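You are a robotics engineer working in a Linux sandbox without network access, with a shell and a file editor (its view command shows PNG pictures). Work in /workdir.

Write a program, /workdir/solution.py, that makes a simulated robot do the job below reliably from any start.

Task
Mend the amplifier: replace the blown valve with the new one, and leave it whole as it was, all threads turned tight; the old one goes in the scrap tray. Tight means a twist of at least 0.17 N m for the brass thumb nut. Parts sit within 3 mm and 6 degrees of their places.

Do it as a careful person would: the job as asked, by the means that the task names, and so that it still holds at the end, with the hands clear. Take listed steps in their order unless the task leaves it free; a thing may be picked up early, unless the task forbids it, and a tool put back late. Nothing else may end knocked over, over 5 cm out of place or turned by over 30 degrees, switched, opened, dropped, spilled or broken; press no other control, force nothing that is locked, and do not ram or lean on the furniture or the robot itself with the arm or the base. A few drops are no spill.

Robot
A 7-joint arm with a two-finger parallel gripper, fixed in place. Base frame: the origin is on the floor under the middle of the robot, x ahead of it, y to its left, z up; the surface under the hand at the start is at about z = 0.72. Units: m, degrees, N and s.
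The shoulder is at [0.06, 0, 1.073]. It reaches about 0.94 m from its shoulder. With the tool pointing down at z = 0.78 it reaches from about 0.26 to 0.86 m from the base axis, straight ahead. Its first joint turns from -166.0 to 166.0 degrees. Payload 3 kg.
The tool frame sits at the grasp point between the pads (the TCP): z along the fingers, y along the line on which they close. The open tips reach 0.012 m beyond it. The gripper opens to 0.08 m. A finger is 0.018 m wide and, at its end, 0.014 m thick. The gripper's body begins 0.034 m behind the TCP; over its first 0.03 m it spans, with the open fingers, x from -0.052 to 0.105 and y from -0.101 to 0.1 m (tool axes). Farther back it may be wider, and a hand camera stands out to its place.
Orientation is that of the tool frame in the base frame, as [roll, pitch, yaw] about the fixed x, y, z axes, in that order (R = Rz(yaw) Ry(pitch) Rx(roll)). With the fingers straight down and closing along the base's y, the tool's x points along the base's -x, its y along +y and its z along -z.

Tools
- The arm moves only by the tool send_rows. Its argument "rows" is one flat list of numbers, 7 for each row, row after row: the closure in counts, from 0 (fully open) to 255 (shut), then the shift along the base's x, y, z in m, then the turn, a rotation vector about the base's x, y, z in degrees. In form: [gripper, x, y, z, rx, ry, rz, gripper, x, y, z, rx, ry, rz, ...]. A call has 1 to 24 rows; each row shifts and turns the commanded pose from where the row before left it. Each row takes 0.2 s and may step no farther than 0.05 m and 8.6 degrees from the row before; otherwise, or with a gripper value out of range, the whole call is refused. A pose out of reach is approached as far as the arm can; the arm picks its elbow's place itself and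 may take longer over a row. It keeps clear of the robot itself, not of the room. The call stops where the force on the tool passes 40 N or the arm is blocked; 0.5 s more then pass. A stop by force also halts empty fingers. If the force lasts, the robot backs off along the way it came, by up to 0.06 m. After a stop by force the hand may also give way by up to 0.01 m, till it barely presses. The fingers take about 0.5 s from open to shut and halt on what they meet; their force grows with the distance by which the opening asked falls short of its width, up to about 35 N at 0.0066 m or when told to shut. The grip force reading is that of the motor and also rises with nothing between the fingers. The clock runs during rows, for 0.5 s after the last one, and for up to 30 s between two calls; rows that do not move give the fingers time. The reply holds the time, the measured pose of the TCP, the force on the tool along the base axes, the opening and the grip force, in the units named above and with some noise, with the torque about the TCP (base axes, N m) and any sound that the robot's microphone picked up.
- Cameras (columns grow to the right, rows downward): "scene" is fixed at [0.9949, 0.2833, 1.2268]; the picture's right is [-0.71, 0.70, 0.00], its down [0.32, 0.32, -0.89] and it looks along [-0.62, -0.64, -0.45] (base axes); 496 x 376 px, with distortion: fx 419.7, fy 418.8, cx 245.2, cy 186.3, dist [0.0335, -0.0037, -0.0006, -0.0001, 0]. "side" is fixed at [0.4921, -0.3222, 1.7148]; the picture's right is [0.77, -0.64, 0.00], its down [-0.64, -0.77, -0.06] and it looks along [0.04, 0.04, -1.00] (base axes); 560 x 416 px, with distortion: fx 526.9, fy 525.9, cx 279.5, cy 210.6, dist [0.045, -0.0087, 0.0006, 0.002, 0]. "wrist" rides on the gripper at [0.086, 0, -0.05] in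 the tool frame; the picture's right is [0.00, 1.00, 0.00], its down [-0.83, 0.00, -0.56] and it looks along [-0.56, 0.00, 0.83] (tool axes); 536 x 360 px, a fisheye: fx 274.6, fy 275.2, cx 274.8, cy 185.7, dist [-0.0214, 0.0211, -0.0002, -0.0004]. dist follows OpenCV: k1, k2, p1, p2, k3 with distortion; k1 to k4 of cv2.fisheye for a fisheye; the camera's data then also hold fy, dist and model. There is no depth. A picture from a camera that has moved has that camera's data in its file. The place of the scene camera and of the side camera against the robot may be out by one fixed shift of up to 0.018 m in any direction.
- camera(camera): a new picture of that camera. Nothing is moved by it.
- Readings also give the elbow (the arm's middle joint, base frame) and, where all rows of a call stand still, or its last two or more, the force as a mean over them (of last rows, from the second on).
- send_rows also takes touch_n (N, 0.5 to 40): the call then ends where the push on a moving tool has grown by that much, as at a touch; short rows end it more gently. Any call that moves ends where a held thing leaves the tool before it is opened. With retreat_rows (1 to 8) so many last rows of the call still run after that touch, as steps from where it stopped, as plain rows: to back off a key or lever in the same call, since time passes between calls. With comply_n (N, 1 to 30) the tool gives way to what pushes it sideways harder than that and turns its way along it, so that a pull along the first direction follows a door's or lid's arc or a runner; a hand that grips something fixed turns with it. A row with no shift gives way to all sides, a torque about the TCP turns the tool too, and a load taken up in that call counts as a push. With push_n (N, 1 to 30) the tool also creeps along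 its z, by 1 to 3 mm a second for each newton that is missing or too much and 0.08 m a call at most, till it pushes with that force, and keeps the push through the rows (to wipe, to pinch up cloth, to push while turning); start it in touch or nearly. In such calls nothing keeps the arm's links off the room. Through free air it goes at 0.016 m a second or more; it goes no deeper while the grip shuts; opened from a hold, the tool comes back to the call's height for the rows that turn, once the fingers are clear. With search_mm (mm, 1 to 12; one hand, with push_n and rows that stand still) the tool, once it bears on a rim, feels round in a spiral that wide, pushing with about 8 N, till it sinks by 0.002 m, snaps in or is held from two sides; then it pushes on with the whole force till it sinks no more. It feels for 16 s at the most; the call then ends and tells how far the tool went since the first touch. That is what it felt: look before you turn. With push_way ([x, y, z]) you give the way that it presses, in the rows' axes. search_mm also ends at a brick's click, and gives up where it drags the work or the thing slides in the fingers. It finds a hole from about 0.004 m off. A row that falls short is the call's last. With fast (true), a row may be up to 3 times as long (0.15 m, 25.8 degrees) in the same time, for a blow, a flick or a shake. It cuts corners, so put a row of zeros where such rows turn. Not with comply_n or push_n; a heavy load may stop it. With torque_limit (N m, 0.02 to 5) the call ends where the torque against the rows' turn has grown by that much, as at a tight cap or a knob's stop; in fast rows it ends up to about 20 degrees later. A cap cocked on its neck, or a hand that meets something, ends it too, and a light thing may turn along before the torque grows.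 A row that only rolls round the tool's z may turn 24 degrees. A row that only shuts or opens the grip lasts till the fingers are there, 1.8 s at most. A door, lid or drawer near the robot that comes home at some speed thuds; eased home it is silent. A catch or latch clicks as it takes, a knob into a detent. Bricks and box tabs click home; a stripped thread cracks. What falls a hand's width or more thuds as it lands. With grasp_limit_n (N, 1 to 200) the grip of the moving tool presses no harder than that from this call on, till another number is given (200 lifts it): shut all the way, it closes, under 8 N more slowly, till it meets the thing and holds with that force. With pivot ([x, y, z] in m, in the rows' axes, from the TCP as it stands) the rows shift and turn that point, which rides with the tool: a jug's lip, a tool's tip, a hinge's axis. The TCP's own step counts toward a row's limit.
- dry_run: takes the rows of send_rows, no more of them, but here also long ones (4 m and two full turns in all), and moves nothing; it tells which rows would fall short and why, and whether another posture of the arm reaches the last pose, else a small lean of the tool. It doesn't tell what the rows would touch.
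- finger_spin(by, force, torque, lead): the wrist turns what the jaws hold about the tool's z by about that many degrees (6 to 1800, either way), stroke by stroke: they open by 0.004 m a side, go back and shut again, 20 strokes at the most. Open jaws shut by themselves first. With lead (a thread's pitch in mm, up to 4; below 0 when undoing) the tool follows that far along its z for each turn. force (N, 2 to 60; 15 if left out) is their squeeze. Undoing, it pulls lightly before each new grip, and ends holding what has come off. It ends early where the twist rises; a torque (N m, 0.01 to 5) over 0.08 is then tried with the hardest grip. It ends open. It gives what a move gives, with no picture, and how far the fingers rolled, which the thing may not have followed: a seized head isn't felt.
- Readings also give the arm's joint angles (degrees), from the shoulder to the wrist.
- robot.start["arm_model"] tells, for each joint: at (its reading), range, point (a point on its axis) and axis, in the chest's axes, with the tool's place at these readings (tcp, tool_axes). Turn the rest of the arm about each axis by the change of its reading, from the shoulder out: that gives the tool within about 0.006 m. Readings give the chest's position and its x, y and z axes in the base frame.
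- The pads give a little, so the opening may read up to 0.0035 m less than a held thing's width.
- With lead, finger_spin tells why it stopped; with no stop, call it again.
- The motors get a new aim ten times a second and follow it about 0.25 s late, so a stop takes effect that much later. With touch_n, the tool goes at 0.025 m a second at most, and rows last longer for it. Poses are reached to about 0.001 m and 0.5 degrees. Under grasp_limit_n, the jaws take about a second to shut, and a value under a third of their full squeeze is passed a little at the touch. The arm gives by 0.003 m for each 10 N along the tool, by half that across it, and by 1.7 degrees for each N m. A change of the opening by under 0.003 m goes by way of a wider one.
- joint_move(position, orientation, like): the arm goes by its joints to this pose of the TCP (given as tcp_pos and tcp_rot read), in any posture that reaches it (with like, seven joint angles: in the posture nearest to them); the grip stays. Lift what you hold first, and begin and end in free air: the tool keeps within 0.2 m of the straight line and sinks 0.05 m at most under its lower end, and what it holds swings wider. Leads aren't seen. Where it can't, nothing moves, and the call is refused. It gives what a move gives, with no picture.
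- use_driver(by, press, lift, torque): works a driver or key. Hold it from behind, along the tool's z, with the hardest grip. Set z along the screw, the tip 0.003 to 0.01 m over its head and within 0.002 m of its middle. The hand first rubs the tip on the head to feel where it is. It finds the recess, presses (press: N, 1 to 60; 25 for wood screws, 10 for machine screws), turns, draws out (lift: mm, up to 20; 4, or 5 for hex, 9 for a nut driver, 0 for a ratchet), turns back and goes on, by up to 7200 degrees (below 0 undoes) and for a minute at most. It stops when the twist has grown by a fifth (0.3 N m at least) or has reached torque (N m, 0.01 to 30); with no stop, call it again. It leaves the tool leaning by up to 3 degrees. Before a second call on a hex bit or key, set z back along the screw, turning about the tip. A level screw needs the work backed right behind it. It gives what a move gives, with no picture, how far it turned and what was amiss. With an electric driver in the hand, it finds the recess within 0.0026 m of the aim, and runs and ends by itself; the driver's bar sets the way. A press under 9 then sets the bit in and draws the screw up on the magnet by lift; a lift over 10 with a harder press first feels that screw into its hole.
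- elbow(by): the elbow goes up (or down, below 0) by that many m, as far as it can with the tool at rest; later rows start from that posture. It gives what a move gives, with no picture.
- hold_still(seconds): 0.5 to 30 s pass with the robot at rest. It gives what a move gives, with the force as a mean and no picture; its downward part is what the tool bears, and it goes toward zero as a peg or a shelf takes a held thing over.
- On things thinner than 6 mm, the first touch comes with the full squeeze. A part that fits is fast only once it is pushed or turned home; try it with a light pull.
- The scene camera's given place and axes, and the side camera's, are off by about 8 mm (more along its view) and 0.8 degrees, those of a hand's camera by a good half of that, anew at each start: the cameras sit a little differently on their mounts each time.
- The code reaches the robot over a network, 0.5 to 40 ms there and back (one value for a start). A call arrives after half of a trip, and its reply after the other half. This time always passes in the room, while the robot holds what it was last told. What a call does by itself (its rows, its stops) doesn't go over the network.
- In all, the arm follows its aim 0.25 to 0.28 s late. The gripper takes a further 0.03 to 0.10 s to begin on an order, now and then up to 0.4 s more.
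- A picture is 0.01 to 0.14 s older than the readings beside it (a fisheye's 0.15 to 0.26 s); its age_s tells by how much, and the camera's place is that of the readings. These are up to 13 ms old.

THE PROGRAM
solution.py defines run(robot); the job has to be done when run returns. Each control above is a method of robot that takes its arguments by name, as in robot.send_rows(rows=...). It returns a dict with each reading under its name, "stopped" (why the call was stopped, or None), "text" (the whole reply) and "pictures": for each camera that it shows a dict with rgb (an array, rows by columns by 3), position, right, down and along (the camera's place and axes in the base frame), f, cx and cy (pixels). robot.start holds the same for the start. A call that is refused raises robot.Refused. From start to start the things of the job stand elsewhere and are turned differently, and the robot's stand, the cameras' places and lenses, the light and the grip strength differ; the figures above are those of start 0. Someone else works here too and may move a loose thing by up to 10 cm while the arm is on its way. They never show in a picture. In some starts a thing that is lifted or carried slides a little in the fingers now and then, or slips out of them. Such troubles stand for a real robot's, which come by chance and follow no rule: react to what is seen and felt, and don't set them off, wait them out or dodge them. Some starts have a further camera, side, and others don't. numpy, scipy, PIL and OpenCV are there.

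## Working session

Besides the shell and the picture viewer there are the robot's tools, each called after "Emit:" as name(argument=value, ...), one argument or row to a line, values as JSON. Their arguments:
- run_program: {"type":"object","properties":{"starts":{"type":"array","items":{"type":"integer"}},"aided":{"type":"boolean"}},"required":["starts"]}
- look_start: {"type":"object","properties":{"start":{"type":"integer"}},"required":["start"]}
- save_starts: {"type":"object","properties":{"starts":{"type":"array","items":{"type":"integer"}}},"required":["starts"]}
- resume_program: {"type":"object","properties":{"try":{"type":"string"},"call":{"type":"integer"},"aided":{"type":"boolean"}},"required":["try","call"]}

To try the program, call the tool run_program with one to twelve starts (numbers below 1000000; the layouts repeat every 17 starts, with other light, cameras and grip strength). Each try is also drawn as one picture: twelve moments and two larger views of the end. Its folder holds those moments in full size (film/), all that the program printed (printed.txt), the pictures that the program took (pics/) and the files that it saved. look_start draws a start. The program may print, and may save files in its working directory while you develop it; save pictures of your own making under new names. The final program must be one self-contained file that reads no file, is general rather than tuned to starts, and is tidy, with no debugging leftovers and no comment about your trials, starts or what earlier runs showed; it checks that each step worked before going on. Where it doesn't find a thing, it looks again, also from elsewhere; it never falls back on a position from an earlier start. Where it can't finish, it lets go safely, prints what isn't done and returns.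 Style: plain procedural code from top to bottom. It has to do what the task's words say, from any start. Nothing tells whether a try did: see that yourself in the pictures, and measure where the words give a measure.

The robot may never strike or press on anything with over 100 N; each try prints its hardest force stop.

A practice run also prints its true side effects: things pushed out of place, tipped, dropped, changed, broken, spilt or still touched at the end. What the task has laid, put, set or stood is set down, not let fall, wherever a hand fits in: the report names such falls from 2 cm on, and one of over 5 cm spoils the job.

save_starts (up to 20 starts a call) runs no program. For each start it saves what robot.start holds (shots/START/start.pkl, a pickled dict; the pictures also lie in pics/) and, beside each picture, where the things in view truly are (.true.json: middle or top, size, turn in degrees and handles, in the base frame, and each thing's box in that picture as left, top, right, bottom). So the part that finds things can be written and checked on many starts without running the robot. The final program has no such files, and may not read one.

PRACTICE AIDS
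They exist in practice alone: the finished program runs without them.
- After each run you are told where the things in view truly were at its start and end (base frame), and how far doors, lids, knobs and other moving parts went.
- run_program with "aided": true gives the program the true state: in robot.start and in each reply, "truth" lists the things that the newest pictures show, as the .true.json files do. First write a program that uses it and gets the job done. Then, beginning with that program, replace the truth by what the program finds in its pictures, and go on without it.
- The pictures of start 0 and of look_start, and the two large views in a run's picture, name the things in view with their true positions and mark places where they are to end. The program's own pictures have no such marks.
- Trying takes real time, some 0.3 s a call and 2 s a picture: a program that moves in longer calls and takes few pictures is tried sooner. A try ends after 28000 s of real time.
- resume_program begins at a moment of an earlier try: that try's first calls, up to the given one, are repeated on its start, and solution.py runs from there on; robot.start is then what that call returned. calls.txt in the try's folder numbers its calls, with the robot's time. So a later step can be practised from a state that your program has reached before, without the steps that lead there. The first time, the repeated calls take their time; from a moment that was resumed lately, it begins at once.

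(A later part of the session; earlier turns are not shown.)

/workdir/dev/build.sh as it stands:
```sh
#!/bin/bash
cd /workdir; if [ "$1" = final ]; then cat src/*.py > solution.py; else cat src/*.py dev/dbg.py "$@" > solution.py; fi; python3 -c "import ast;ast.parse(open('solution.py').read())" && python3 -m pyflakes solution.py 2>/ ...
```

```bash
cd /workdir && cat src/e_find.py src/g_steps.py
```

```text
# ---------------------------------------------------------------- finding things

# Pairs of views, as the hand's yaw from the bearing and its lean.
ASKANCE = ((-35.0, 0.0), (35.0, 0.0))
OVERHEAD = ((130.0, 20.0), (185.0, 25.0))


def candidates(pictures, name, around, reach, count):
    """Where the pictures may show a thing, each place with a score, the best first."""
    found = []
    for fill, place in sweep(pictures, name, around, reach, count):
        value, place = snap(pictures, name, place)
        found.append((value + 0.4 * fill, place))
    return sorted(found, key=lambda one: -one[0])


def fit_of(pictures, name, place):
    return agreement(pictures, name, place, np.zeros((1, 3)))[0]


def high_view(angle):
    travel(high_point(angle), angle, 8.0)
    return take_picture()


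def overview(angle):
    """Pictures of the table from high up, around a bearing."""
    return [high_view(angle + turn) for turn in sorted((-24.0, 0.0, 24.0), reverse=bool(bearing(state["tcp"]) > angle))]


def red_bearings():
    """Look round, farther and farther to both sides, and give the bearing of whatever is red on the table."""
    first, grid = bearing(state["tcp"]), square_grid(SHOULDER, 0.85, 0.01) + 0.03 * UP
    for turn in (0.0, -35.0, 35.0, -70.0, 70.0, -105.0, 105.0):
        if abs(first + turn) < 120.0:
            picture = high_view(first + turn) if turn or "amplifier" in world else take_picture()
            red = ndimage.binary_opening(level_map([picture], [picture["open"]], "red", grid) > 0.5, iterations=2)
            labels, count = ndimage.label(red & (np.abs(np.linalg.norm((grid - SHOULDER)[..., :2], axis=-1) - 0.57) < 0.27))
            if count:
                yield float(np.clip(bearing(grid[labels == 1 + np.bincount(labels[labels > 0] - 1).argmax()].mean(axis=0)), -115.0, 115.0))


def set_amplifier(place):
    world["amplifier"] = place
    world.update(riders("amplifier", place))


def amplifier_view(number):
    aim, turn, distance = [((0.0, 0.02), 90.0, 0.3), ((-0.08, 0.01), 20.0, 0.21), ((0.08, 0.01), 160.0, 0.21)][number]
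    return look_at(on_amplifier(*aim, DECK), world["amplifier"]["yaw"] + turn, 10.0, distance)


def find_amplifier():
    """Find the amplifier, and learn from its outline how the camera sits on the hand."""
    for angle in red_bearings():
        state["mount"] = np.zeros(6)
        pictures = overview(angle)
        found = candidates(pictures, "amplifier", SHOULDER + 0.6 * heading(angle), 0.35, 6)
        if not found or found[0][0] < 0.5:
            continue
        set_amplifier(found[0][1])
        pictures += [amplifier_view(number) for number in range(3)]
        set_amplifier(refine(pictures, "amplifier", world["amplifier"], (12.0, 8.0, 5.0, 3.0, 2.0, 1.5), calibrate=True))
        if min(fit_of([one], "amplifier", world["amplifier"]) for one in pictures[3:]) > 0.5:
            return pictures
    raise Trouble("the amplifier was not found")


def check_amplifier():
    """Measure the amplifier's place anew, as it shifts under the work; the more it has, the more looks it gets."""
    pictures, former = [], world["amplifier"]
    for number in range(3):
        pictures.append(amplifier_view(number))
        tries = [refine(pictures, "amplifier", world["amplifier"], (12.0, 8.0, 5.0, 3.0, 2.0, 1.5)[first:]) for first in range(4)]
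        place = max(tries, key=lambda one: fit_of(pictures, "amplifier", one))
        if min(fit_of([one], "amplifier", place) for one in pictures) < 0.5:
            find_amplifier()
            return
        set_amplifier(place)
        if apart(place["at"], former["at"]) < 0.0015 and abs(place["yaw"] - former["yaw"]) < 0.7:
            return


def posture(pictures, name, place):
    """Two more looks, from close by and from opposite sides, tell which way up a round thing is."""
    world[name] = place
    middle = place["at"] + size(name)[0] * UP if place["lying"] else place["at"] + size(name)[1] / 2 * UP
    side = bearing(middle) + 90.0 if not place["lying"] else place["yaw"] + 90.0 * (kind(name) == "valve")
    sides = sorted((side, side + 180.0), key=lambda yaw: abs(wrist_yaw(middle, yaw) - state["yaw"]))
    low = kind(name) == "nut" or (name == "shield" and place["lying"])
    close = [look_at(middle, yaw, -12.0 if low else 0.0, 0.14 if name == "shield" else 0.125, name) for yaw in sides]
    if kind(name) == "valve":
        return valve_ends(close, name, snap(pictures + close, name, place)[1])
    choices = [place]
    if kind(name) == "nut":
        choices = [thing(place["at"], inverted=inverted) for inverted in (False, True)] + [thing(place["at"], yaw, True) for yaw in range(0, 360, 30)]
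    _, place = max((snap(pictures + close, name, one) for one in choices), key=lambda one: one[0])
    place = refine(pictures + close, name, place)
    return shield_ends(close, name, place) if name == "shield" else place


def inspect(name, around, views=ASKANCE):
    """Look for a thing near a point, in two views; true if it was found."""
    large = kind(name) in ("cage", "tray", "holder")
    for _ in range(3):
        aim = around + 0.025 * UP
        pictures = [look_at(aim, bearing(aim) + turn, lean, 0.26 if large else 0.18 + 0.001 * lean) for turn, lean in views]
        found = candidates(pictures, name, around, 0.15, 3)
        if not found or found[0][0] < 0.45:
            return False
        place = found[0][1]
        if apart(place["at"], around) > 0.035:
            around = place["at"]
            continue
        former = world.get(name, place)["yaw"]
        place = posture(pictures, name, place) if place["lying"] or kind(name) in ("nut", "shield") else refine(pictures, name, place)
        if not place["lying"]:
            place["yaw"] = former if size(name)[0] else wrap(2.0 * place["yaw"], 2.0 * former) / 2.0
        world[name] = place
        return True
    return False


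def search_places(name):
    """Where to look for a loose thing, and how: where it was last known, where wider looks suggest, and behind the amplifier."""
    if name in world:
        last = world[name]["at"]
        yield last, ASKANCE
        yield last, OVERHEAD
    for turn in (0.0, -40.0, 40.0):
        world.pop(name, None)
        pictures = overview(bearing(world["amplifier"]["at"]) + turn)
        spots = [place["at"] for _, place in candidates(pictures, name, world["amplifier"]["at"], 0.55, 3)]
        spots += [world["holder"]["at"]] if kind(name) == "valve" and "holder" in world else []
        yield from ((spot, ASKANCE) for spot in spots if apart(spot, SHOULDER) < 0.95)
        if not turn:
            yield from ((on_amplifier(x, 0.08, 0.0), OVERHEAD) for x in (-0.12, 0.12))


def find(name):
    state["unsure"].add(name)
    if not any(inspect(name, spot, views) for spot, views in search_places(name)):
        raise Trouble(f"the {name} was not found")
    state["unsure"].remove(name)


def confirm(name):
    """A last look: has the thing stayed where it was? A place that was doubted and then found again is trusted."""
    pictures, at = [take_picture()], world[name]["at"]
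    value, place = snap(pictures, name, world[name])
    doubtful = value < 0.2 or (fit_of(pictures, name, world[name]) < 0.6 * value and apart(place["at"], at) > 0.004)
    doubted = state["doubted"].pop(name, None)
    if doubtful and (doubted is None or apart(doubted, at) > 0.003):
        state["unsure"].add(name)
        state["doubted"][name] = at
        raise Trouble(f"the {name} is not where it was")


def map_table(pictures):
    """Note how far each point of the table is from anything that is not bare table, and how leaning leaflets rise from it."""
    grid = square_grid(world["amplifier"]["at"], 0.65, 0.01)
    bare, paper = (np.max([blur(level_map([picture], [picture["open"]], layer, grid), 0.7) for picture in pictures], axis=0) > 0.4
                   for layer in ("bare", "paper"))
    room = 0.01 * ndimage.distance_transform_edt(ndimage.binary_closing(bare))
    labels = ndimage.label(room > 0.015)[0]
    top = labels == 1 + np.bincount(labels[labels > 0] - 1).argmax()
    paper &= ~top & (distance_to("amplifier", world["amplifier"], grid + 0.02 * UP) > 0.02)
    sheets = ndimage.grey_opening(ndimage.grey_closing(paper, 13), 11)
    state["table"] = {"grid": grid, "room": room, "rim": cv2.convexHull(grid[top][:, :2].astype(np.float32)),
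                      "ground": TABLE + np.minimum(0.013 * ndimage.distance_transform_edt(sheets), 0.27)}


def survey(_):
    pictures = find_amplifier()
    map_table(pictures)
    for name in ("tray", "holder", "new valve"):
        found = candidates(pictures, name, world["amplifier"]["at"], 0.5, 3)
        if found and found[0][0] > (0.5 if name == "new valve" else 0.65):
            world[name] = found[0][1]
    if "new valve" not in world and "holder" in world:
        world["new valve"] = thing(world["holder"]["at"])
    find("new valve")
    find("tray")


# ---------------------------------------------------------------- turning the nuts

def nut_room(name):
    """A nut's grip point, a lean that clears the cage, the best yaw, and the two ends of a stroke."""
    point, choices = grip_point(name, seat_of(name)), []
    yaws = bearing(point) + np.arange(-115.0, 206.0, 5.0)
    for rank, lean in enumerate((-30.0, -26.0, -22.0, 38.0, 45.0, 52.0)):
        arm = np.array([min(arm_room(point + rise * UP, yaw, lean) for rise in (0.0, 0.05)) for yaw in yaws])
        pushes = np.sign(lean) * np.array([0.0, PAD_MIDDLE - STROKE, PAD_MIDDLE + STROKE])
        gaps = np.array([[clearance(point + push * heading(yaw), yaw, lean, 0.038, (name,), above=point[2] + 0.002) if room > 3.0 else 0.0
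                          for push in pushes] for yaw, room in zip(yaws, arm)])
        values = 1000.0 * np.minimum(gaps.min(axis=1), 0.003) + 0.5 * np.minimum(arm, 18.0) - 0.2 * rank
        labels, count = ndimage.label(gaps[:, 0] > 0.0015)
        for span in (np.flatnonzero(labels == label) for label in range(1, count + 1)):
            best = max(span, key=lambda index: values[index] - 0.1 * abs(index - span.mean()))
            choices += [(values[best] + 1.5 * min(len(span), 8), lean, yaws[span], yaws[best])] if len(span) > 2 else []
    if not choices:
        raise Trouble(f"there is no room for the hand at the {name}")
    _, lean, span, yaw = max(choices, key=lambda one: one[0])
    return point, lean, yaw, max(span[0], span.mean() - 18.0), min(span[-1], span.mean() + 18.0)


def roll_nut(name, point, yaw, lean, rounds):
    """Roll a nut between the loose pads, stroking it with each in turn: about five rounds undo it by a turn."""
    short = min(0.001 * state["knocks"][name], 0.003)
    along, across = (STROKE - short) * np.sign(rounds) * heading(yaw), 0.0036 * heading(yaw + 90.0)
    rise = np.clip(0.0002 * (state["rolled"][name] + rounds / 2), 0.0, THREAD)
    settle(point + rise * UP + (PAD_MIDDLE + short) * np.sign(lean) * heading(yaw), yaw, lean, 0.0008)
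    strokes = [row(width=0.027), row(along - across)]
    strokes += [row(-2 * along), row(2 * across), row(2 * along), row(-2 * across)] * abs(rounds)
    if not send(strokes + [row(across - along)]):
        state["knocks"][name] += 1
        raise Trouble(f"the hand was stopped at the {name}")
    state["rolled"][name] += rounds


def regrip_nut(name, point, yaw, lean):
    """Turn the open jaws round a nut to a yaw and shut them; gives the grip point as the jaws have centred it."""
    jaws(0.034)
    move(point, yaw, lean)
    settle(point, yaw, lean)
    jaws(0.0)
    if not fits_jaws(name):
        raise Trouble(f"the fingers did not close on the {name}")
    return centred(point)


def centred(point):
    """The point, moved along the jaws' line to where the gripped thing has drawn the hand."""
    across = heading(state["yaw"] + 90.0)
    return point + across * ((state["tcp"] - point) @ across)


def twist_nut(degrees):
    """Turn the gripped nut clockwise in small steps; true if it withstood well over the twist asked for."""
    twists, count = [], max(4, int(degrees / 5.0))
    for _ in range(count):
        if not shift((0.0, 0.0, 0.0), (0.0, 0.0, -degrees / count)):
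            raise Trouble("the hand was stopped at the nut")
        twists.append(state["reply"]["torque"][2])
        if len(twists) > 1 and np.mean(twists[-2:]) > 0.34:
            break
    return np.mean(sorted(twists)[-2:]) > 0.26


# ---------------------------------------------------------------- the steps of the job

def take_off_nut(name):
    if name not in state["fitted"]:
        return
    check_amplifier()
    point, lean, yaw, low, high = nut_room(name)
    grasp(name, point, low, lean)
    point = centred(point)
    shift((0.0, 0.0, 0.0), (0.0, 0.0, high - low))
    jaws(0.034)
    move(point, yaw, lean)
    while state["rolled"][name] < 25:
        roll_nut(name, point, yaw, lean, 5)
    for _ in range(8):
        roll_nut(name, point, yaw, lean, 3)
        regrip_nut(name, point + THREAD * UP, yaw, lean)
        before = force_now()[2]
        shift(0.003 * UP, step=0.001)
        if force_now()[2] - before > -3.0:
            lift(name, thing(state["tcp"] - GRIPS["nut"][0] * UP, yaw))
            return park(name, lean)
        shift(-0.003 * UP)
        jaws(0.034)
    raise Trouble(f"the {name} does not come off")


def take_out(name, lean=0.0):
    """Lift a part off the amplifier."""
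    check_amplifier()
    place = seat_of(name)
    grasp(name, grip_point(name, place), seat_yaw(name, lean), lean)
    lift(name, place)


def take_off(name):
    if name in state["fitted"]:
        take_out(name)
        park(name, 0.0)


def tray_pose(name, leans):
    """A place in the tray that the hand reaches, with its yaw and the first of the leans that serves."""
    tray = world["tray"]
    spots = local(tray, block(np.arange(-0.03, 0.031, 0.015), (-0.015, 0.0, 0.015), (0.004,)))
    for lean in leans:
        for spot in sorted(spots, key=lambda one: apart(one, tray["at"])):
            point = spot + GRIPS["valve"][0] * UP
            yaw = roomiest(name, point, all_round(bearing(spot)), lean, 12.0)
            if yaw is not None:
                return thing(spot, yaw), yaw, lean
    raise Trouble("the tray is out of reach")


def scrap(name):
    if "tray" in state["unsure"]:
        find("tray")
    if name not in state["fitted"] and np.all(np.abs(within(world["tray"], world[name]["at"])[:2]) < (0.05, 0.038)):
        return
    place, yaw, lean = tray_pose(name, (0.0, -10.0, -20.0, -30.0))
    if name in state["fitted"]:
        take_out(name, lean)
    else:
        fetch(name, lean)
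    travel(grip_point(name, place) + 0.07 * UP, yaw, lean)
    confirm("tray")
    set_down(name, place, yaw, lean)
    if not attempt(confirm, "tray"):
        state["unsure"].add(name)
        state["fallen"].add(name)
        raise Trouble(f"the {name} may have missed the tray")


def put_on(name):
    if name in state["fitted"]:
        take_off(name)
    check_amplifier()
    fetch(name)
    seat(name, seat_yaw(name), 0.0)
    if abs(top_height(name)) > 0.003:
        raise Trouble(f"the {name} does not sit right")


def put_on_nut(name):
    check_amplifier()
    point, lean, yaw, low, high = nut_room(name)
    if name not in state["fitted"]:
        fetch(name, lean)
        seat(name, yaw, lean)
        state["rolled"][name] = 33
    grasp(name, point + np.clip(0.0002 * state["rolled"][name], 0.0, THREAD) * UP, yaw, lean)
    point = centred(point)
    jaws(0.034)
    while state["rolled"][name] > 3:
        roll_nut(name, point, yaw, lean, -5)
    firm = 0
    for _ in range(10):
        if not firm:
            roll_nut(name, point, yaw, lean, -4)
        regrip_nut(name, point, high, lean)
        firm += twist_nut(high - low)
        jaws(0.034)
        move(point, yaw, lean)
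        if firm == 2:
            jaws(0.04)
            shift(0.045 * UP, step=0.012)
            return
    raise Trouble(f"the {name} does not come tight")


def let_go():
    """Leave the hand empty and clear after a step went wrong."""
    name = state.get("held")
    if name and is_held():
        shift(np.clip(TABLE + DECK + sum(GRIPS[kind(name)][::4]) - state["tcp"][2], 0.0, GRIPS[kind(name)][4]) * UP, step=0.005)
    for _ in range(3):
        if "held" in state and is_held() and attempt(park, name):
            return
    if "held" in state:
        if is_held():
            touch_down(0.3)
        world[name] = thing(at_height(state["tcp"], support(name, state["tcp"])), state["yaw"] - state["twist"])
        state["unsure"].add(name)
        state["fallen"].add(name)
        del state["held"], state["load"]
    jaws(min(0.08, max(state["width"] + 0.015, 0.035)))
    if clearance(state["tcp"], state["yaw"], state["lean"], state["width"], (name,)) < 0.02:
        shift(0.045 * UP, step=0.01)


def withdraw(_):
    travel(high_point(bearing(state["tcp"])), bearing(state["tcp"]))


def run(robot):
    state.clear()
    world.clear()
    state.update(robot=robot, closure=0.0, mount=np.zeros(6), unsure=set(), fallen=set(), doubted={}, rolled=Counter(),
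                 knocks=Counter(), fitted={"left nut", "right nut", "cage", "shield", "blown valve"})
    note(robot.start)
    steps = [(survey, "parts", "find"), (take_off_nut, "left nut", "take off"), (take_off_nut, "right nut", "take off"),
             (take_off, "cage", "take off"), (take_off, "shield", "take off"), (scrap, "blown valve", "scrap"),
             (put_on, "new valve", "put in"), (put_on, "shield", "put on"), (put_on, "cage", "put on"),
             (put_on_nut, "left nut", "do up"), (put_on_nut, "right nut", "do up"), (withdraw, "hand", "withdraw")]
    for number, (step, name, _) in enumerate(steps):
        for _ in range(6):
            if attempt(gather) and attempt(step, name):
                break
            attempt(let_go)
        else:
            print("Not done: " + ", ".join(f"{verb} the {part}" for _, part, verb in steps[number:]) + ".")
            return
    print("The amplifier is mended.")
```

```bash
cd /workdir && cat src/f_handle.py dev/dbg.py dev/x9.py
```

```text
# ---------------------------------------------------------------- picking up and setting down

def surface(name, place):
    """Points on a thing, in the base frame."""
    points = []
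    for x, y, half_x, half_y, radius, bottom, top in SOLIDS[kind(name)]:
        spans = (x - half_x - 0.8 * radius, x + half_x + 0.8 * radius), (y - half_y - 0.8 * radius, y + half_y + 0.8 * radius), (bottom, top)
        points.append(block(*[np.linspace(low, high, int((high - low) / 0.022) + 2) for low, high in spans]))
    return placed(name, place, np.vstack(points))


def grip_point(name, place):
    if place["lying"]:
        return place["at"] + 0.01 * heading(place["yaw"]) + (size(name)[0] + 0.0055) * UP
    if place["inverted"]:
        return place["at"] + 0.004 * heading(place["yaw"]) + max(0.016, size(name)[1] / 2) * UP
    return place["at"] + GRIPS[kind(name)][0] * UP


def roomiest(name, point, yaws, lean, slack=3.0):
    """Of the yaws, the first ones preferred, the one that leaves hand and arm most room; None if there is none."""
    best, best_yaw = -np.inf, None
    for rank, yaw in enumerate(yaws):
        arm = min(arm_room(point + rise * UP, yaw, lean) for rise in (0.0, 0.1))
        gap = clearance(point, yaw, lean, GRIPS[kind(name)][2], (name,)) if arm > slack else 0.0
        value = 1000.0 * min(gap, 0.015) + 0.3 * min(arm, 20.0) - 0.1 * rank
        if gap > 0.003 and value > best:
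            best, best_yaw = value, yaw
    return best_yaw


def all_round(yaw, step=15):
    return [yaw + turn for turn in sorted(range(step - 180, 181, step), key=abs)]


def grip_yaw(name, place, lean=0.0):
    """How to turn the hand for a thing, or None. A long one is gripped the same way round each time, if that can be done."""
    for yaws in ([place["yaw"]], [place["yaw"] + 180.0]) if name == "cage" or place["lying"] else [all_round(place["yaw"], 10)]:
        yaw = roomiest(name, grip_point(name, place), yaws, lean, 5.0)
        if yaw is not None:
            return yaw
    return None


def seat_yaw(name, lean=0.0):
    yaw = grip_yaw(name, seat_of(name), lean)
    if yaw is None:
        raise Trouble(f"there is no room for the hand at the seat of the {name}")
    return yaw


def free_places(name, yaws):
    """Places on the bare table, the nearest first, that keep well away from the other things."""
    spots = state["table"]["grid"][::2, ::2].reshape(-1, 3)
    out, room = np.linalg.norm((spots - SHOULDER)[:, :2], axis=1), table_map("room", spots)
    cost = np.linalg.norm(spots - world["amplifier"]["at"], axis=1) + 3.0 * np.maximum(np.abs(out - 0.52) - 0.06, 0.0)
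    cost += 2.0 * np.maximum(0.08 - room, 0.0)
    for other in ("new valve", "tray"):
        if other in world and other != name:
            cost += 3.0 * np.maximum(0.24 - np.linalg.norm(spots - world[other]["at"], axis=1), 0.0)
    usable = np.flatnonzero((out > 0.36) & (out < 0.7) & (room > 0.03))
    for margin in (0.06, 0.035):
        for spot in spots[usable[np.argsort(cost[usable])]]:
            for yaw in yaws:
                place = thing(spot, yaw, *state["posture"])
                points = surface(name, place)
                if table_map("room", points).min() > 0.7 * margin and all(
                        distance_to(other, world[other], points).min() > margin for other in world if other != name):
                    yield place


def is_held():
    return state["width"] > 0.005


def fits_jaws(name):
    return abs(state["width"] - GRIPS[kind(name)][1]) < 0.004


def grasp(name, point, yaw, lean, opening=None):
    """Come down round a thing after a last look, and shut the jaws on it; with an opening given, any hold will do."""
    row(width=opening or GRIPS[kind(name)][2])
    travel(point + 0.045 * UP, yaw, lean)
    confirm("amplifier" if name in state["fitted"] else name)
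    settle(point + 0.045 * UP, yaw, lean)
    state["unsure"].add(name)
    if not move(point, yaw, lean, 0.003, touch_n=4.0):
        raise Trouble(f"the fingers met something beside the {name}")
    settle(point, yaw, lean)
    jaws(0.0, GRIPS[kind(name)][3])
    if not (is_held() if opening else fits_jaws(name)):
        raise Trouble(f"the fingers did not close on the {name}")
    state["unsure"].remove(name)


def lift(name, place):
    """Draw the gripped thing straight up; from here on it is the hand's load."""
    to_tool = state["turn"].inv()
    foot = to_tool.apply(place["at"] - state["tcp"]) * (1.0, 0.0, 1.0)
    state.update(held=name, foot=foot, load=to_tool.apply(surface(name, place) - place["at"]) + foot,
                 twist=state["yaw"] - place["yaw"] if place["lying"] else 0.0, posture=(place["lying"], place["inverted"]))
    state["fitted"].discard(name)
    del world[name]
    raised = shift(0.02 * UP, step=0.003) and shift((GRIPS[kind(name)][4] - 0.02) * UP, step=0.01)
    if not (raised and is_held()):
        raise Trouble(f"the {name} did not come up with the hand")


def release(name, place):
    """Open the jaws on a thing that now rests at a place, and rise clear of it."""
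    if not is_held():
        raise Trouble(f"the {name} has left the fingers")
    del state["held"], state["load"]
    world[name] = place
    jaws(min(0.08, max(GRIPS[kind(name)][2], state["width"] + 0.012)), GRIPS[kind(name)][3])
    if not shift(0.045 * UP, step=0.012):
        raise Trouble(f"the hand did not come free of the {name}")


def set_down(name, place, yaw, lean):
    goal = place["at"] - attitude(yaw, lean).apply(state["foot"])
    travel(goal + 0.03 * UP, yaw, lean)
    settle(goal + 0.03 * UP, yaw, lean)
    if not touch_down(0.04) or state["tcp"][2] - goal[2] > 0.02:
        state["table"]["room"][np.linalg.norm((state["table"]["grid"] - goal)[..., :2], axis=-1) < 0.06] = 0.0
        raise Trouble(f"the {name} did not come to rest")
    release(name, dict(place, at=at_height(state["tcp"] + state["turn"].apply(state["foot"]), place["at"][2])))


def park(name, lean=None):
    """Set the held thing down on a free part of the table; one that is not upright, so that it can be tipped up there."""
    lean = round(state["lean"]) if lean is None else lean
    for place in free_places(name, all_round(state["yaw"] - state["twist"], 45)):
        yaw = place["yaw"] + state["twist"]
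        grips = [(place["at"] - attitude(yaw, lean).apply(state["foot"]), [yaw], lean)]
        grips += [(grip_point(name, place), [place["yaw"]], ASLANT)] if any(state["posture"]) else []
        if all(roomiest(name, *grip, 20.0) is not None for grip in grips):
            return set_down(name, place, yaw, lean)
    raise Trouble(f"there is no free place for the {name}")


def odd_grip(name, place, least):
    """A grip for a cramped or far thing, or None. Plain ones go before leaning ones, off-centre ones and lengthwise ones."""
    middle = at_height(place["at"], max(grip_point(name, place)[2], place["at"][2] + 0.0175))
    points, slides = surface(name, place), (0.008, 0.016) if place["lying"] and kind(name) != "nut" else (0.004,)
    leans = (0.0, -10.0, -20.0) + (() if name == "cage" else (10.0, 20.0, -30.0, 30.0, 45.0, -40.0))
    if name == "cage":
        turns = [(0,), (180,)]
    elif place["lying"]:
        turns = [(0, 180), (15, -15, 165, 195), (90, -90), range(0, 360, 15) if kind(name) == "nut" else (75, 105, -75, -105)]
    else:
        turns = [range(0, 360, 10)]
    for group, rise, slide, lean in product(turns, (0.0, 0.003), (0.0, *slides), leans):
        choices = [(least, None)]
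        for turn, offset in product(group, {slide, -slide}):
            yaw = place["yaw"] + turn
            girth = np.ptp(points @ heading(yaw + 90.0)) + 0.4 * size(name)[0] if place["lying"] else GRIPS[kind(name)][1]
            point, opening = middle + offset * heading(yaw) + rise * UP, min(girth + 0.011, 0.08)
            over_it = abs(offset * np.cos(np.radians(turn))) > 0.9 * slide or slide < 0.005
            if over_it and min(arm_room(point + up * UP, yaw, lean) for up in (0.0, 0.1)) > 8.0:
                choices.append((clearance(point, yaw, lean, opening, (name,)), (point, yaw, lean, opening)))
        grip = max(choices, key=lambda one: one[0])[1]
        if grip:
            return grip
    return None


def bring_over(name):
    """Take a thing from a cramped or far place to a free one; false if the hand has no room for that."""
    place = world[name]
    grip = odd_grip(name, place, 0.0025) or odd_grip(name, place, -0.002)
    if grip is None:
        return False
    grasp(name, *grip)
    lift(name, place)
    park(name)
    state["fallen"].discard(name)
    find(name)
    return True


def tip_up(name):
    """Grip a thing aslant and give it a quarter turn: from upside down to lying, or from lying to upright."""
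    place, (radius, height) = world[name], size(name)
    if place["inverted"]:
        place["yaw"] = grip_yaw(name, place, ASLANT) or place["yaw"]
    point = grip_point(name, place)
    if roomiest(name, point, [place["yaw"]], ASLANT, 5.0) is None:
        return False
    grasp(name, point, place["yaw"], ASLANT)
    below = (-radius, 0.0, height / 2) if place["inverted"] else (-height / 2, 0.0, radius)
    foot = state["turn"].inv().apply(local(place, below) - state["tcp"]) * (1.0, 0.0, 1.0)
    lift(name, place)
    state.update(foot=foot, posture=(place["inverted"], False))
    park(name, ASLANT - 90.0 if place["lying"] and kind(name) != "nut" else -30.0)
    find(name)
    return True


def feel_on_seat(name):
    """A part that slipped over its seat may have dropped back onto it, or onto its rim."""
    at = seat_of(name)["at"]
    if kind(name) != "nut" and name in world and apart(world[name]["at"], at) < 0.02:
        height = top_height(name)
        if -0.003 < height < RIM + 0.004:
            world[name]["at"] = at + height * UP
            state["unsure"].remove(name)


def gather():
    """Find whatever may have tumbled, and get it off the amplifier."""
    for name in sorted(state["fallen"]):
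        if name in state["unsure"]:
            feel_on_seat(name)
        if name in state["unsure"]:
            find(name)
        if world[name]["at"][2] < TABLE + 0.03:
            state["fallen"].remove(name)
        else:
            bring_over(name)


def fetch(name, lean=0.0):
    """Pick a thing up from the table, upright."""
    if name in state["unsure"]:
        find(name)
    for _ in range(6):
        place = world[name]
        upright = not (place["lying"] or place["inverted"])
        yaw = grip_yaw(name, place, lean) if upright else None
        if yaw is not None:
            grasp(name, grip_point(name, place), yaw, lean)
            return lift(name, place)
        if (upright or not tip_up(name)) and not bring_over(name):
            raise Trouble(f"there is no room for the hand at the {name}")
    raise Trouble(f"the {name} does not stand")


# ---------------------------------------------------------------- seating parts

def likeliest(misses):
    """Where to try a seat next, along the tool's x and y from where it should be, after misses at such offsets."""
    offsets = square_grid((0.0, 0.0), 0.005, 0.0002)[..., :2]
    odds = (1.0 + np.sum((offsets / (0.002, 0.0016)) ** 2, axis=-1)) ** -2.0
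    for miss in misses:
        odds *= 1.0 - 0.93 * (np.linalg.norm(offsets - miss, axis=-1) < 0.0008)
    return offsets[np.unravel_index(blur(odds, 3.0).argmax(), odds.shape)]


def seat(name, yaw, lean):
    """Lower the held part onto its seat, feeling round for it where it catches on the rim."""
    place, rest = seat_of(name), THREAD if kind(name) == "nut" else 0.0
    goal = place["at"] - attitude(yaw, lean).apply(state["foot"])
    over = goal + GRIPS[kind(name)][4] * UP
    travel(over, yaw, lean)
    if name != "cage":
        confirm("amplifier")
    settle(over, yaw, lean)
    move(goal + (RIM + 0.004) * UP, yaw, lean, 0.002, touch_n=3.0)
    hover = max(state["tcp"][2], goal[2] + RIM + 0.002)
    if hover > goal[2] + RIM + 0.012:
        raise Trouble(f"the {name} caught on its way down")
    snaps, state["snapped"], misses = kind(name) in ("valve", "shield"), False, []
    force, sunk = (16.0, 0.004) if kind(name) == "valve" else (2.5, (RIM + rest) / 2)
    axes = np.array([heading(yaw), heading(yaw + 90.0)])
    for _ in range(30 if snaps else 2):
        shift((hover - state["tcp"][2]) * UP, step=0.005)
        settle(at_height(goal + likeliest(misses) @ axes, hover), yaw, lean, 0.0003)
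        touch_down(hover - goal[2] + 0.01, force)
        if not is_held():
            break
        if not snaps and state["tcp"][2] - goal[2] > sunk:
            send([row()] * 3, push_n=5.5, search_mm=5, push_way=[0, 0, -1])
        if snaps and not state["snapped"] and state["tcp"][2] - goal[2] < 0.008:
            send([row()] * 8, push_n=force + 5.0)
        if state["snapped"] or (not snaps and -0.004 < state["tcp"][2] - goal[2] < sunk):
            release(name, place)
            state["fitted"].add(name)
            return
        misses.append(axes @ (state["tcp"] - goal))
        hover = max(hover, state["tcp"][2] + 0.0015)
    raise Trouble(f"the {name} did not go onto its seat")


def top_height(name):
    """Feel with the shut fingers how far a fitted part's top is above where it should be."""
    place = seat_of(name)
    yaw = seat_yaw(name)
    top = place["at"] + (size(name)[1] + 0.0123) * UP + 0.005 * heading(yaw + 90.0)
    row(width=0.0)
    travel(top + 0.035 * UP, yaw)
    move(top + 0.02 * UP, yaw, 0.0, 0.005)
    touch_down(0.03)
    height = state["tcp"][2] - top[2]
    shift(0.03 * UP)
    return height

# ---------------------------------------------------------------- dev only
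import pickle, time, traceback
np.set_printoptions(precision=4,suppress=True,linewidth=200)
def log(*a):
    with open('log.txt','a') as f: print(*a,file=f)
def brief(tag,ref=None):
    r=state['reply']; ex=[l for l in r['text'].split('\n') if not l.startswith(('t:','tcp','contact_f','torque','gripper_w','finger_f','joint','elbow','chest','mean f','stops so'))]; ex=[l.replace('the force on the tool changed by as much as was asked','touch').replace('stopped in row','row').split(';')[0].split(' (the read')[0] for l in ex]
    p=np.round((state['tcp']-ref)*1000,1) if ref is not None else state['tcp']
    log(tag,'t%.0f'%r['t'],'c%d'%_calls[0],p,'y%.0f l%.0f'%(state['yaw'],state['lean']),'F',r.get('mean force',r['contact_force']),'Tz',r['torque'][2],'w',r['gripper_width'],'q3 %.0f q6 %.0f'%(r['joint angles'][2],r['joint angles'][5]),[e[:110] for e in ex] or '')
_shots=[0]; _calls=[0]; _stack=[]
def _pl(p): return '(%.4f %.4f %.3f y%.1f%s)'%(*p['at'],p['yaw'],' L'*p['lying']+' INV'*p.get('inverted',False))
_TN={'cage':'valve cage','shield':'valve shield','left nut':'brass thumb nut','right nut':'brass thumb nut','tray':'scrap tray','holder':'spare valve holder','amplifier':'valve cage'}
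def _err(name,p):
    T=[t for t in state.get('truth') or [] if t['name']==_TN.get(name,name)]
    if name=='amplifier':
        T=[t for t in state.get('truth') or [] if t['name']=='practice amplifier']
        if not T: return ''
        e=(p['at']-T[0]['centre'])*1000; return 'e %.1f %.1f y%.1f'%(e@heading(p['yaw']),e@heading(p['yaw']+90),wrap(p['yaw']-T[0]['yaw']))
    if not T: return ''
    t=min(T,key=lambda t:apart(t.get('centre',t.get('top')),p['at'])); c=t.get('centre',t.get('top')); e=(p['at']-c)*1000
    return 'e %.1f %.1f tz %.3f tilt %s ty %s'%(e[0],e[1],c[2],t.get('tilt',0),t.get('yaw'))
def take_picture():
    r=state['robot'].camera(camera='wrist'); pic=dict(r['pictures']['wrist']); _calls[0]+=1
    if 'truth' in r: state['truth']=r['truth']
    name='w%03d'%_shots[0]; _shots[0]+=1
    pickle.dump(dict(pic=pic,p=state['tcp'],R=state['turn'].as_matrix(),width=state['width'],truth=r.get('truth'),tag='/'.join(_stack),mount=state.get('mount'),world={k:dict(v) for k,v in world.items()},t=state['reply']['t'],
        extra={k:state[k] for k in ('fitted','load','foot','held','tint','unsure') if k in state}),open(name+'.pkl','wb'))
    cv2.imwrite(name+'.png',pic['rgb'][:,:,::-1])
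    state['shot']=name
    p=prepared(pic); state['last']=p
    return p
def _wrap(name,before=None,after=None):
    fn=globals()[name]
    def inner(*a,**k):
        _stack.append(name+(':'+a[0] if a and isinstance(a[0],str) else ''))
        try:
            if before: before(*a,**k)
            r=fn(*a,**k)
            if after: after(r,*a,**k)
            return r
        except Trouble as e:
            if not getattr(e,'seen',0): e.seen=1; brief('!! %s: %s'%('/'.join(_stack),e))
            raise
        finally: _stack.pop()
    globals()[name]=inner
for _n in ('survey','take_off_nut','take_off','scrap','put_on','put_on_nut','tip_up','bring_over','find'):
    _wrap(_n,lambda n,_n=_n: log('==',_n,n,'t%.0f'%state['reply']['t'],'c%d'%_calls[0],'real %.0f'%(time.time()-state.setdefault('t0',time.time()))))
_wrap('let_go',lambda:brief('let_go'))
_note=note
def note(reply):
    _note(reply)
    if 'heard' in reply['text'] and 'tint' in state: brief('   send')
    return reply
def _sent(r,rows,**k):
    _calls[0]+=(len(rows)+23)//24
    t=state['reply']['text']
    if (not r and 'touch_n' not in k) or 'search_mm' in k: brief('   send')
_send=send
def send(rows,**k):
    r=_send(rows,**k); _sent(r,rows,**k); return r
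_wrap('candidates',None,lambda r,pics,name,*a: log('  cand',name,state['shot'],' '.join('%.2f%s'%(v,_pl(p)) for v,p in r[:3])))
_wrap('inspect',None,lambda r,name,*a: log('  inspect',name,r,r and _pl(world[name]),r and _err(name,world[name])))
_wrap('check_amplifier',None,lambda r: log('  amp',state['shot'],_pl(world['amplifier']),'%.2f'%fit_of([state['last']],'amplifier',world['amplifier']),_err('amplifier',world['amplifier'])))
_wrap('find_amplifier',None,lambda r: log('  amp',_pl(world['amplifier']),_err('amplifier',world['amplifier']),'mount',state['mount'][:3]*1000,np.degrees(state['mount'][3:])))
_confirm=confirm
def confirm(name):
    try: _confirm(name)
    finally:
        v,p=snap([state['last']],name,world[name]); log('  confirm',name,state['shot'],'%.2f near %.2f at %.1f'%(fit_of([state['last']],name,world[name]),v,1000*apart(p['at'],world[name]['at'])),_err(name,world[name]),
            ('held '+_err(state['held'],thing(state['tcp']+state['turn'].apply(state['foot'])))+' foot z %.3f'%(state['tcp']+state['turn'].apply(state['foot']))[2]) if 'held' in state else '')
_wrap('confirm')
_wrap('grasp',None,lambda r,name,point,*a: brief('  grasped',point))
_wrap('lift',None,lambda r,*a: brief('  lifted'))
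_wrap('release',lambda name,place: brief('  release '+_pl(place),place['at']-state['turn'].apply(state['foot'])))
_wrap('nut_room',None,lambda r,n: log('  nut_room',np.round(r[1:])))
_wrap('regrip_nut',None,lambda r,name,point,*a: brief('  regrip',point))
_wrap('force_now',None,lambda r: log('  force',r))
_wrap('top_height',None,lambda r,n: log('  top %.1f'%(1000*r)))
for _n in ('travel','park','set_down','seat','roll_nut','feel_on_seat'): _wrap(_n)
def _touched(r,*a):
    if any(s.startswith('seat') for s in _stack):
        name=state['held']; d=(state['tcp']+state['turn'].apply(state['foot'])-seat_of(name)['at'])*1000
        log('   hop',r,'x %.1f y %.1f z %.1f'%(d@heading(state['yaw']),d@heading(state['yaw']+90),d[2]),state['reply']['contact_force'],state['reply']['torque'])
_wrap('touch_down',None,_touched)
_shift=shift
def shift(by,turn=(0.0,0.0,0.0),*a,**k):
    r=_shift(by,turn,*a,**k)
    if turn[2]<0: state.setdefault('tw',[]).append(state['reply']['torque'][2])
    return r
_wrap('twist_nut',None,lambda r,d: log('  twist',r,state.pop('tw',None)))
def _extra(r,name,*a):
    if EXTRA and not world[name]['lying'] and name!='new valve':
        keep=dict(world[name]); log('  (extra look)',_pl(keep)); inspect(name,keep['at']+(.012,.01,0)); world[name]=keep
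_wrap('park',None,_extra)
EXTRA=False
_run=run
def run(robot):
    try: _run(robot)
    except Exception: log(traceback.format_exc()); print('CRASH',traceback.format_exc()[-300:])
    log('END t',state['reply']['t'],'real %.0f'%(time.time()-state['t0']))
# practice only: let go of parts on purpose, to try the recovery
PLANS={0:{('left nut','lift',1):.025,('cage','lift',1):.035,('shield','lift',1):.035,('blown valve','lift',1):.03},
       1:{('right nut','lift',1):.025,('cage','down',1):0,('shield','down',1):0,('blown valve','down',1):0,('new valve','lift',1):.03,('shield','lift',2):.035,('cage','lift',2):.04},
       2:{('new valve','over',1):0,('shield','over',1):0,('cage','over',1):0,('left nut','over',1):0,('right nut','over',1):0},
       3:{('cage','lift',1):.09,('shield','lift',1):.065,('right nut','lift',1):.034,('left nut','lift',1):.034}}
_seen=Counter()
def _drop(tag):
    log('## DROP',tag); jaws(min(.08,state['width']+.014)); send([row()]*2); shift(.004*UP); jaws(0.0); brief('  dropped')
def _due(phase):
    name=state.get('held'); _seen[name,phase]+=1
    return state['plan'].get((name,phase,_seen[name,phase]))
_shift9=shift
def shift(by,*a,**k):
    r=_shift9(by,*a,**k)
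    if _stack and _stack[-1].startswith('lift') and abs(by[2]-.02)<1e-9 and k.get('step')==.003:
        h=_due('lift')
        if h is not None:
            _shift9((h-.02)*UP,step=.01); _drop('lift '+state['held']); return False
    return r
_travel9=travel
def travel(*a,**k):
    r=_travel9(*a,**k)
    if 'held' in state and _stack:
        phase={'set_down':'down','seat':'over'}.get(_stack[-1].split(':')[0])
        if phase and _due(phase) is not None:
            _drop(phase+' '+state['held']); raise Trouble('the hand was stopped on its way')
    return r
_survey9=survey
def survey(n):
    _survey9(n)
    a=world['amplifier']['at'][:2]
    state['plan']=PLANS[int(np.linalg.norm(np.array([[0.592, -0.238], [0.492, 0.359], [0.614, 0.284], [0.552, 0.496], [0.654, 0.332], [0.107, -0.484], [0.646, 0.246], [0.69, -0.099], [0.641, -0.152], [0.589, -0.219], [0.517, 0.363], [0.517, 0.382], [0.542, 0.382], [0.663, 0.432], [0.3, 0.596], [0.713, 0.371], [0.602, 0.264]])-a,axis=1).argmin())%4]
    log('plan',state['plan'])
```

```bash
cd /workdir && dev/build.sh && cp -r src tmp/src_0200 && nproc && free -g | head -2 && cat tmp/t52.py
```

```text
2
               total        used        free      shared  buff/cache   available
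Mem:               3           0           3           0           0           3
import sys; sys.path.insert(0,'tmp')
from reg import *
def test(d,ns,name,show=False):
    S=[pickle.load(open(d+'/w%03d.pkl'%n,'rb')) for n in ns]; Ps=[ld(s) for s in S]; L.state['fallen']={name}
    T=[t for s in S for t in s['truth'] or [] if t['name']==TN.get(name,name)]
    around=L.world[name]['at'] if name in L.world else np.array(T[0]['centre'])
    t=min(T,key=lambda t:L.apart(t['centre'],around)); c=np.array(t['centre'])
    f=lambda v,p:'%.2f(%.0f z%.3f%s)'%(v,1000*L.apart(p['at'],c),p['at'][2],' L%.0f'%p['yaw'] if p['lying'] else '')
    print(d,ns,'truth',c,t.get('tilt'),'sweep',*[f(*x) for x in L.sweep(Ps,name,around,.15,3)],'| cand',*[f(*x) for x in L.candidates(Ps,name,around,.15,3)])
    return Ps,c
if __name__=='__main__':
    Ps,c=test('runs/047_start2',(25,26),'new valve'); Qs,c=test('runs/047_start2',(27,28),'new valve'); test('runs/047_start2',(41,42),'new valve')
    p=L.thing([*c[:2],.768],81,True)
    print([round(L.fit_of([P],'new valve',p),2) for P in Ps+Qs])
    ims=[]
    for P in Ps+Qs:
        x,y=L.project(P,c).astype(int); a=overlay(P,'new valve',p,(0,255,255)); m=L.free_pixels(P,'new valve',.768)
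        g=cv2.resize((np.dstack([P['grey']*m,P['grey']*m,P['grey']*(.5+.5*m)])*255).astype(np.uint8),None,fx=2,fy=2)
        ims.append(np.vstack([cv2.getRectSubPix(i,(260,220),(2.*x,2.*y)) for i in (a,g)]))
    cv2.imwrite('tmp/m.png',np.hstack(ims))
```

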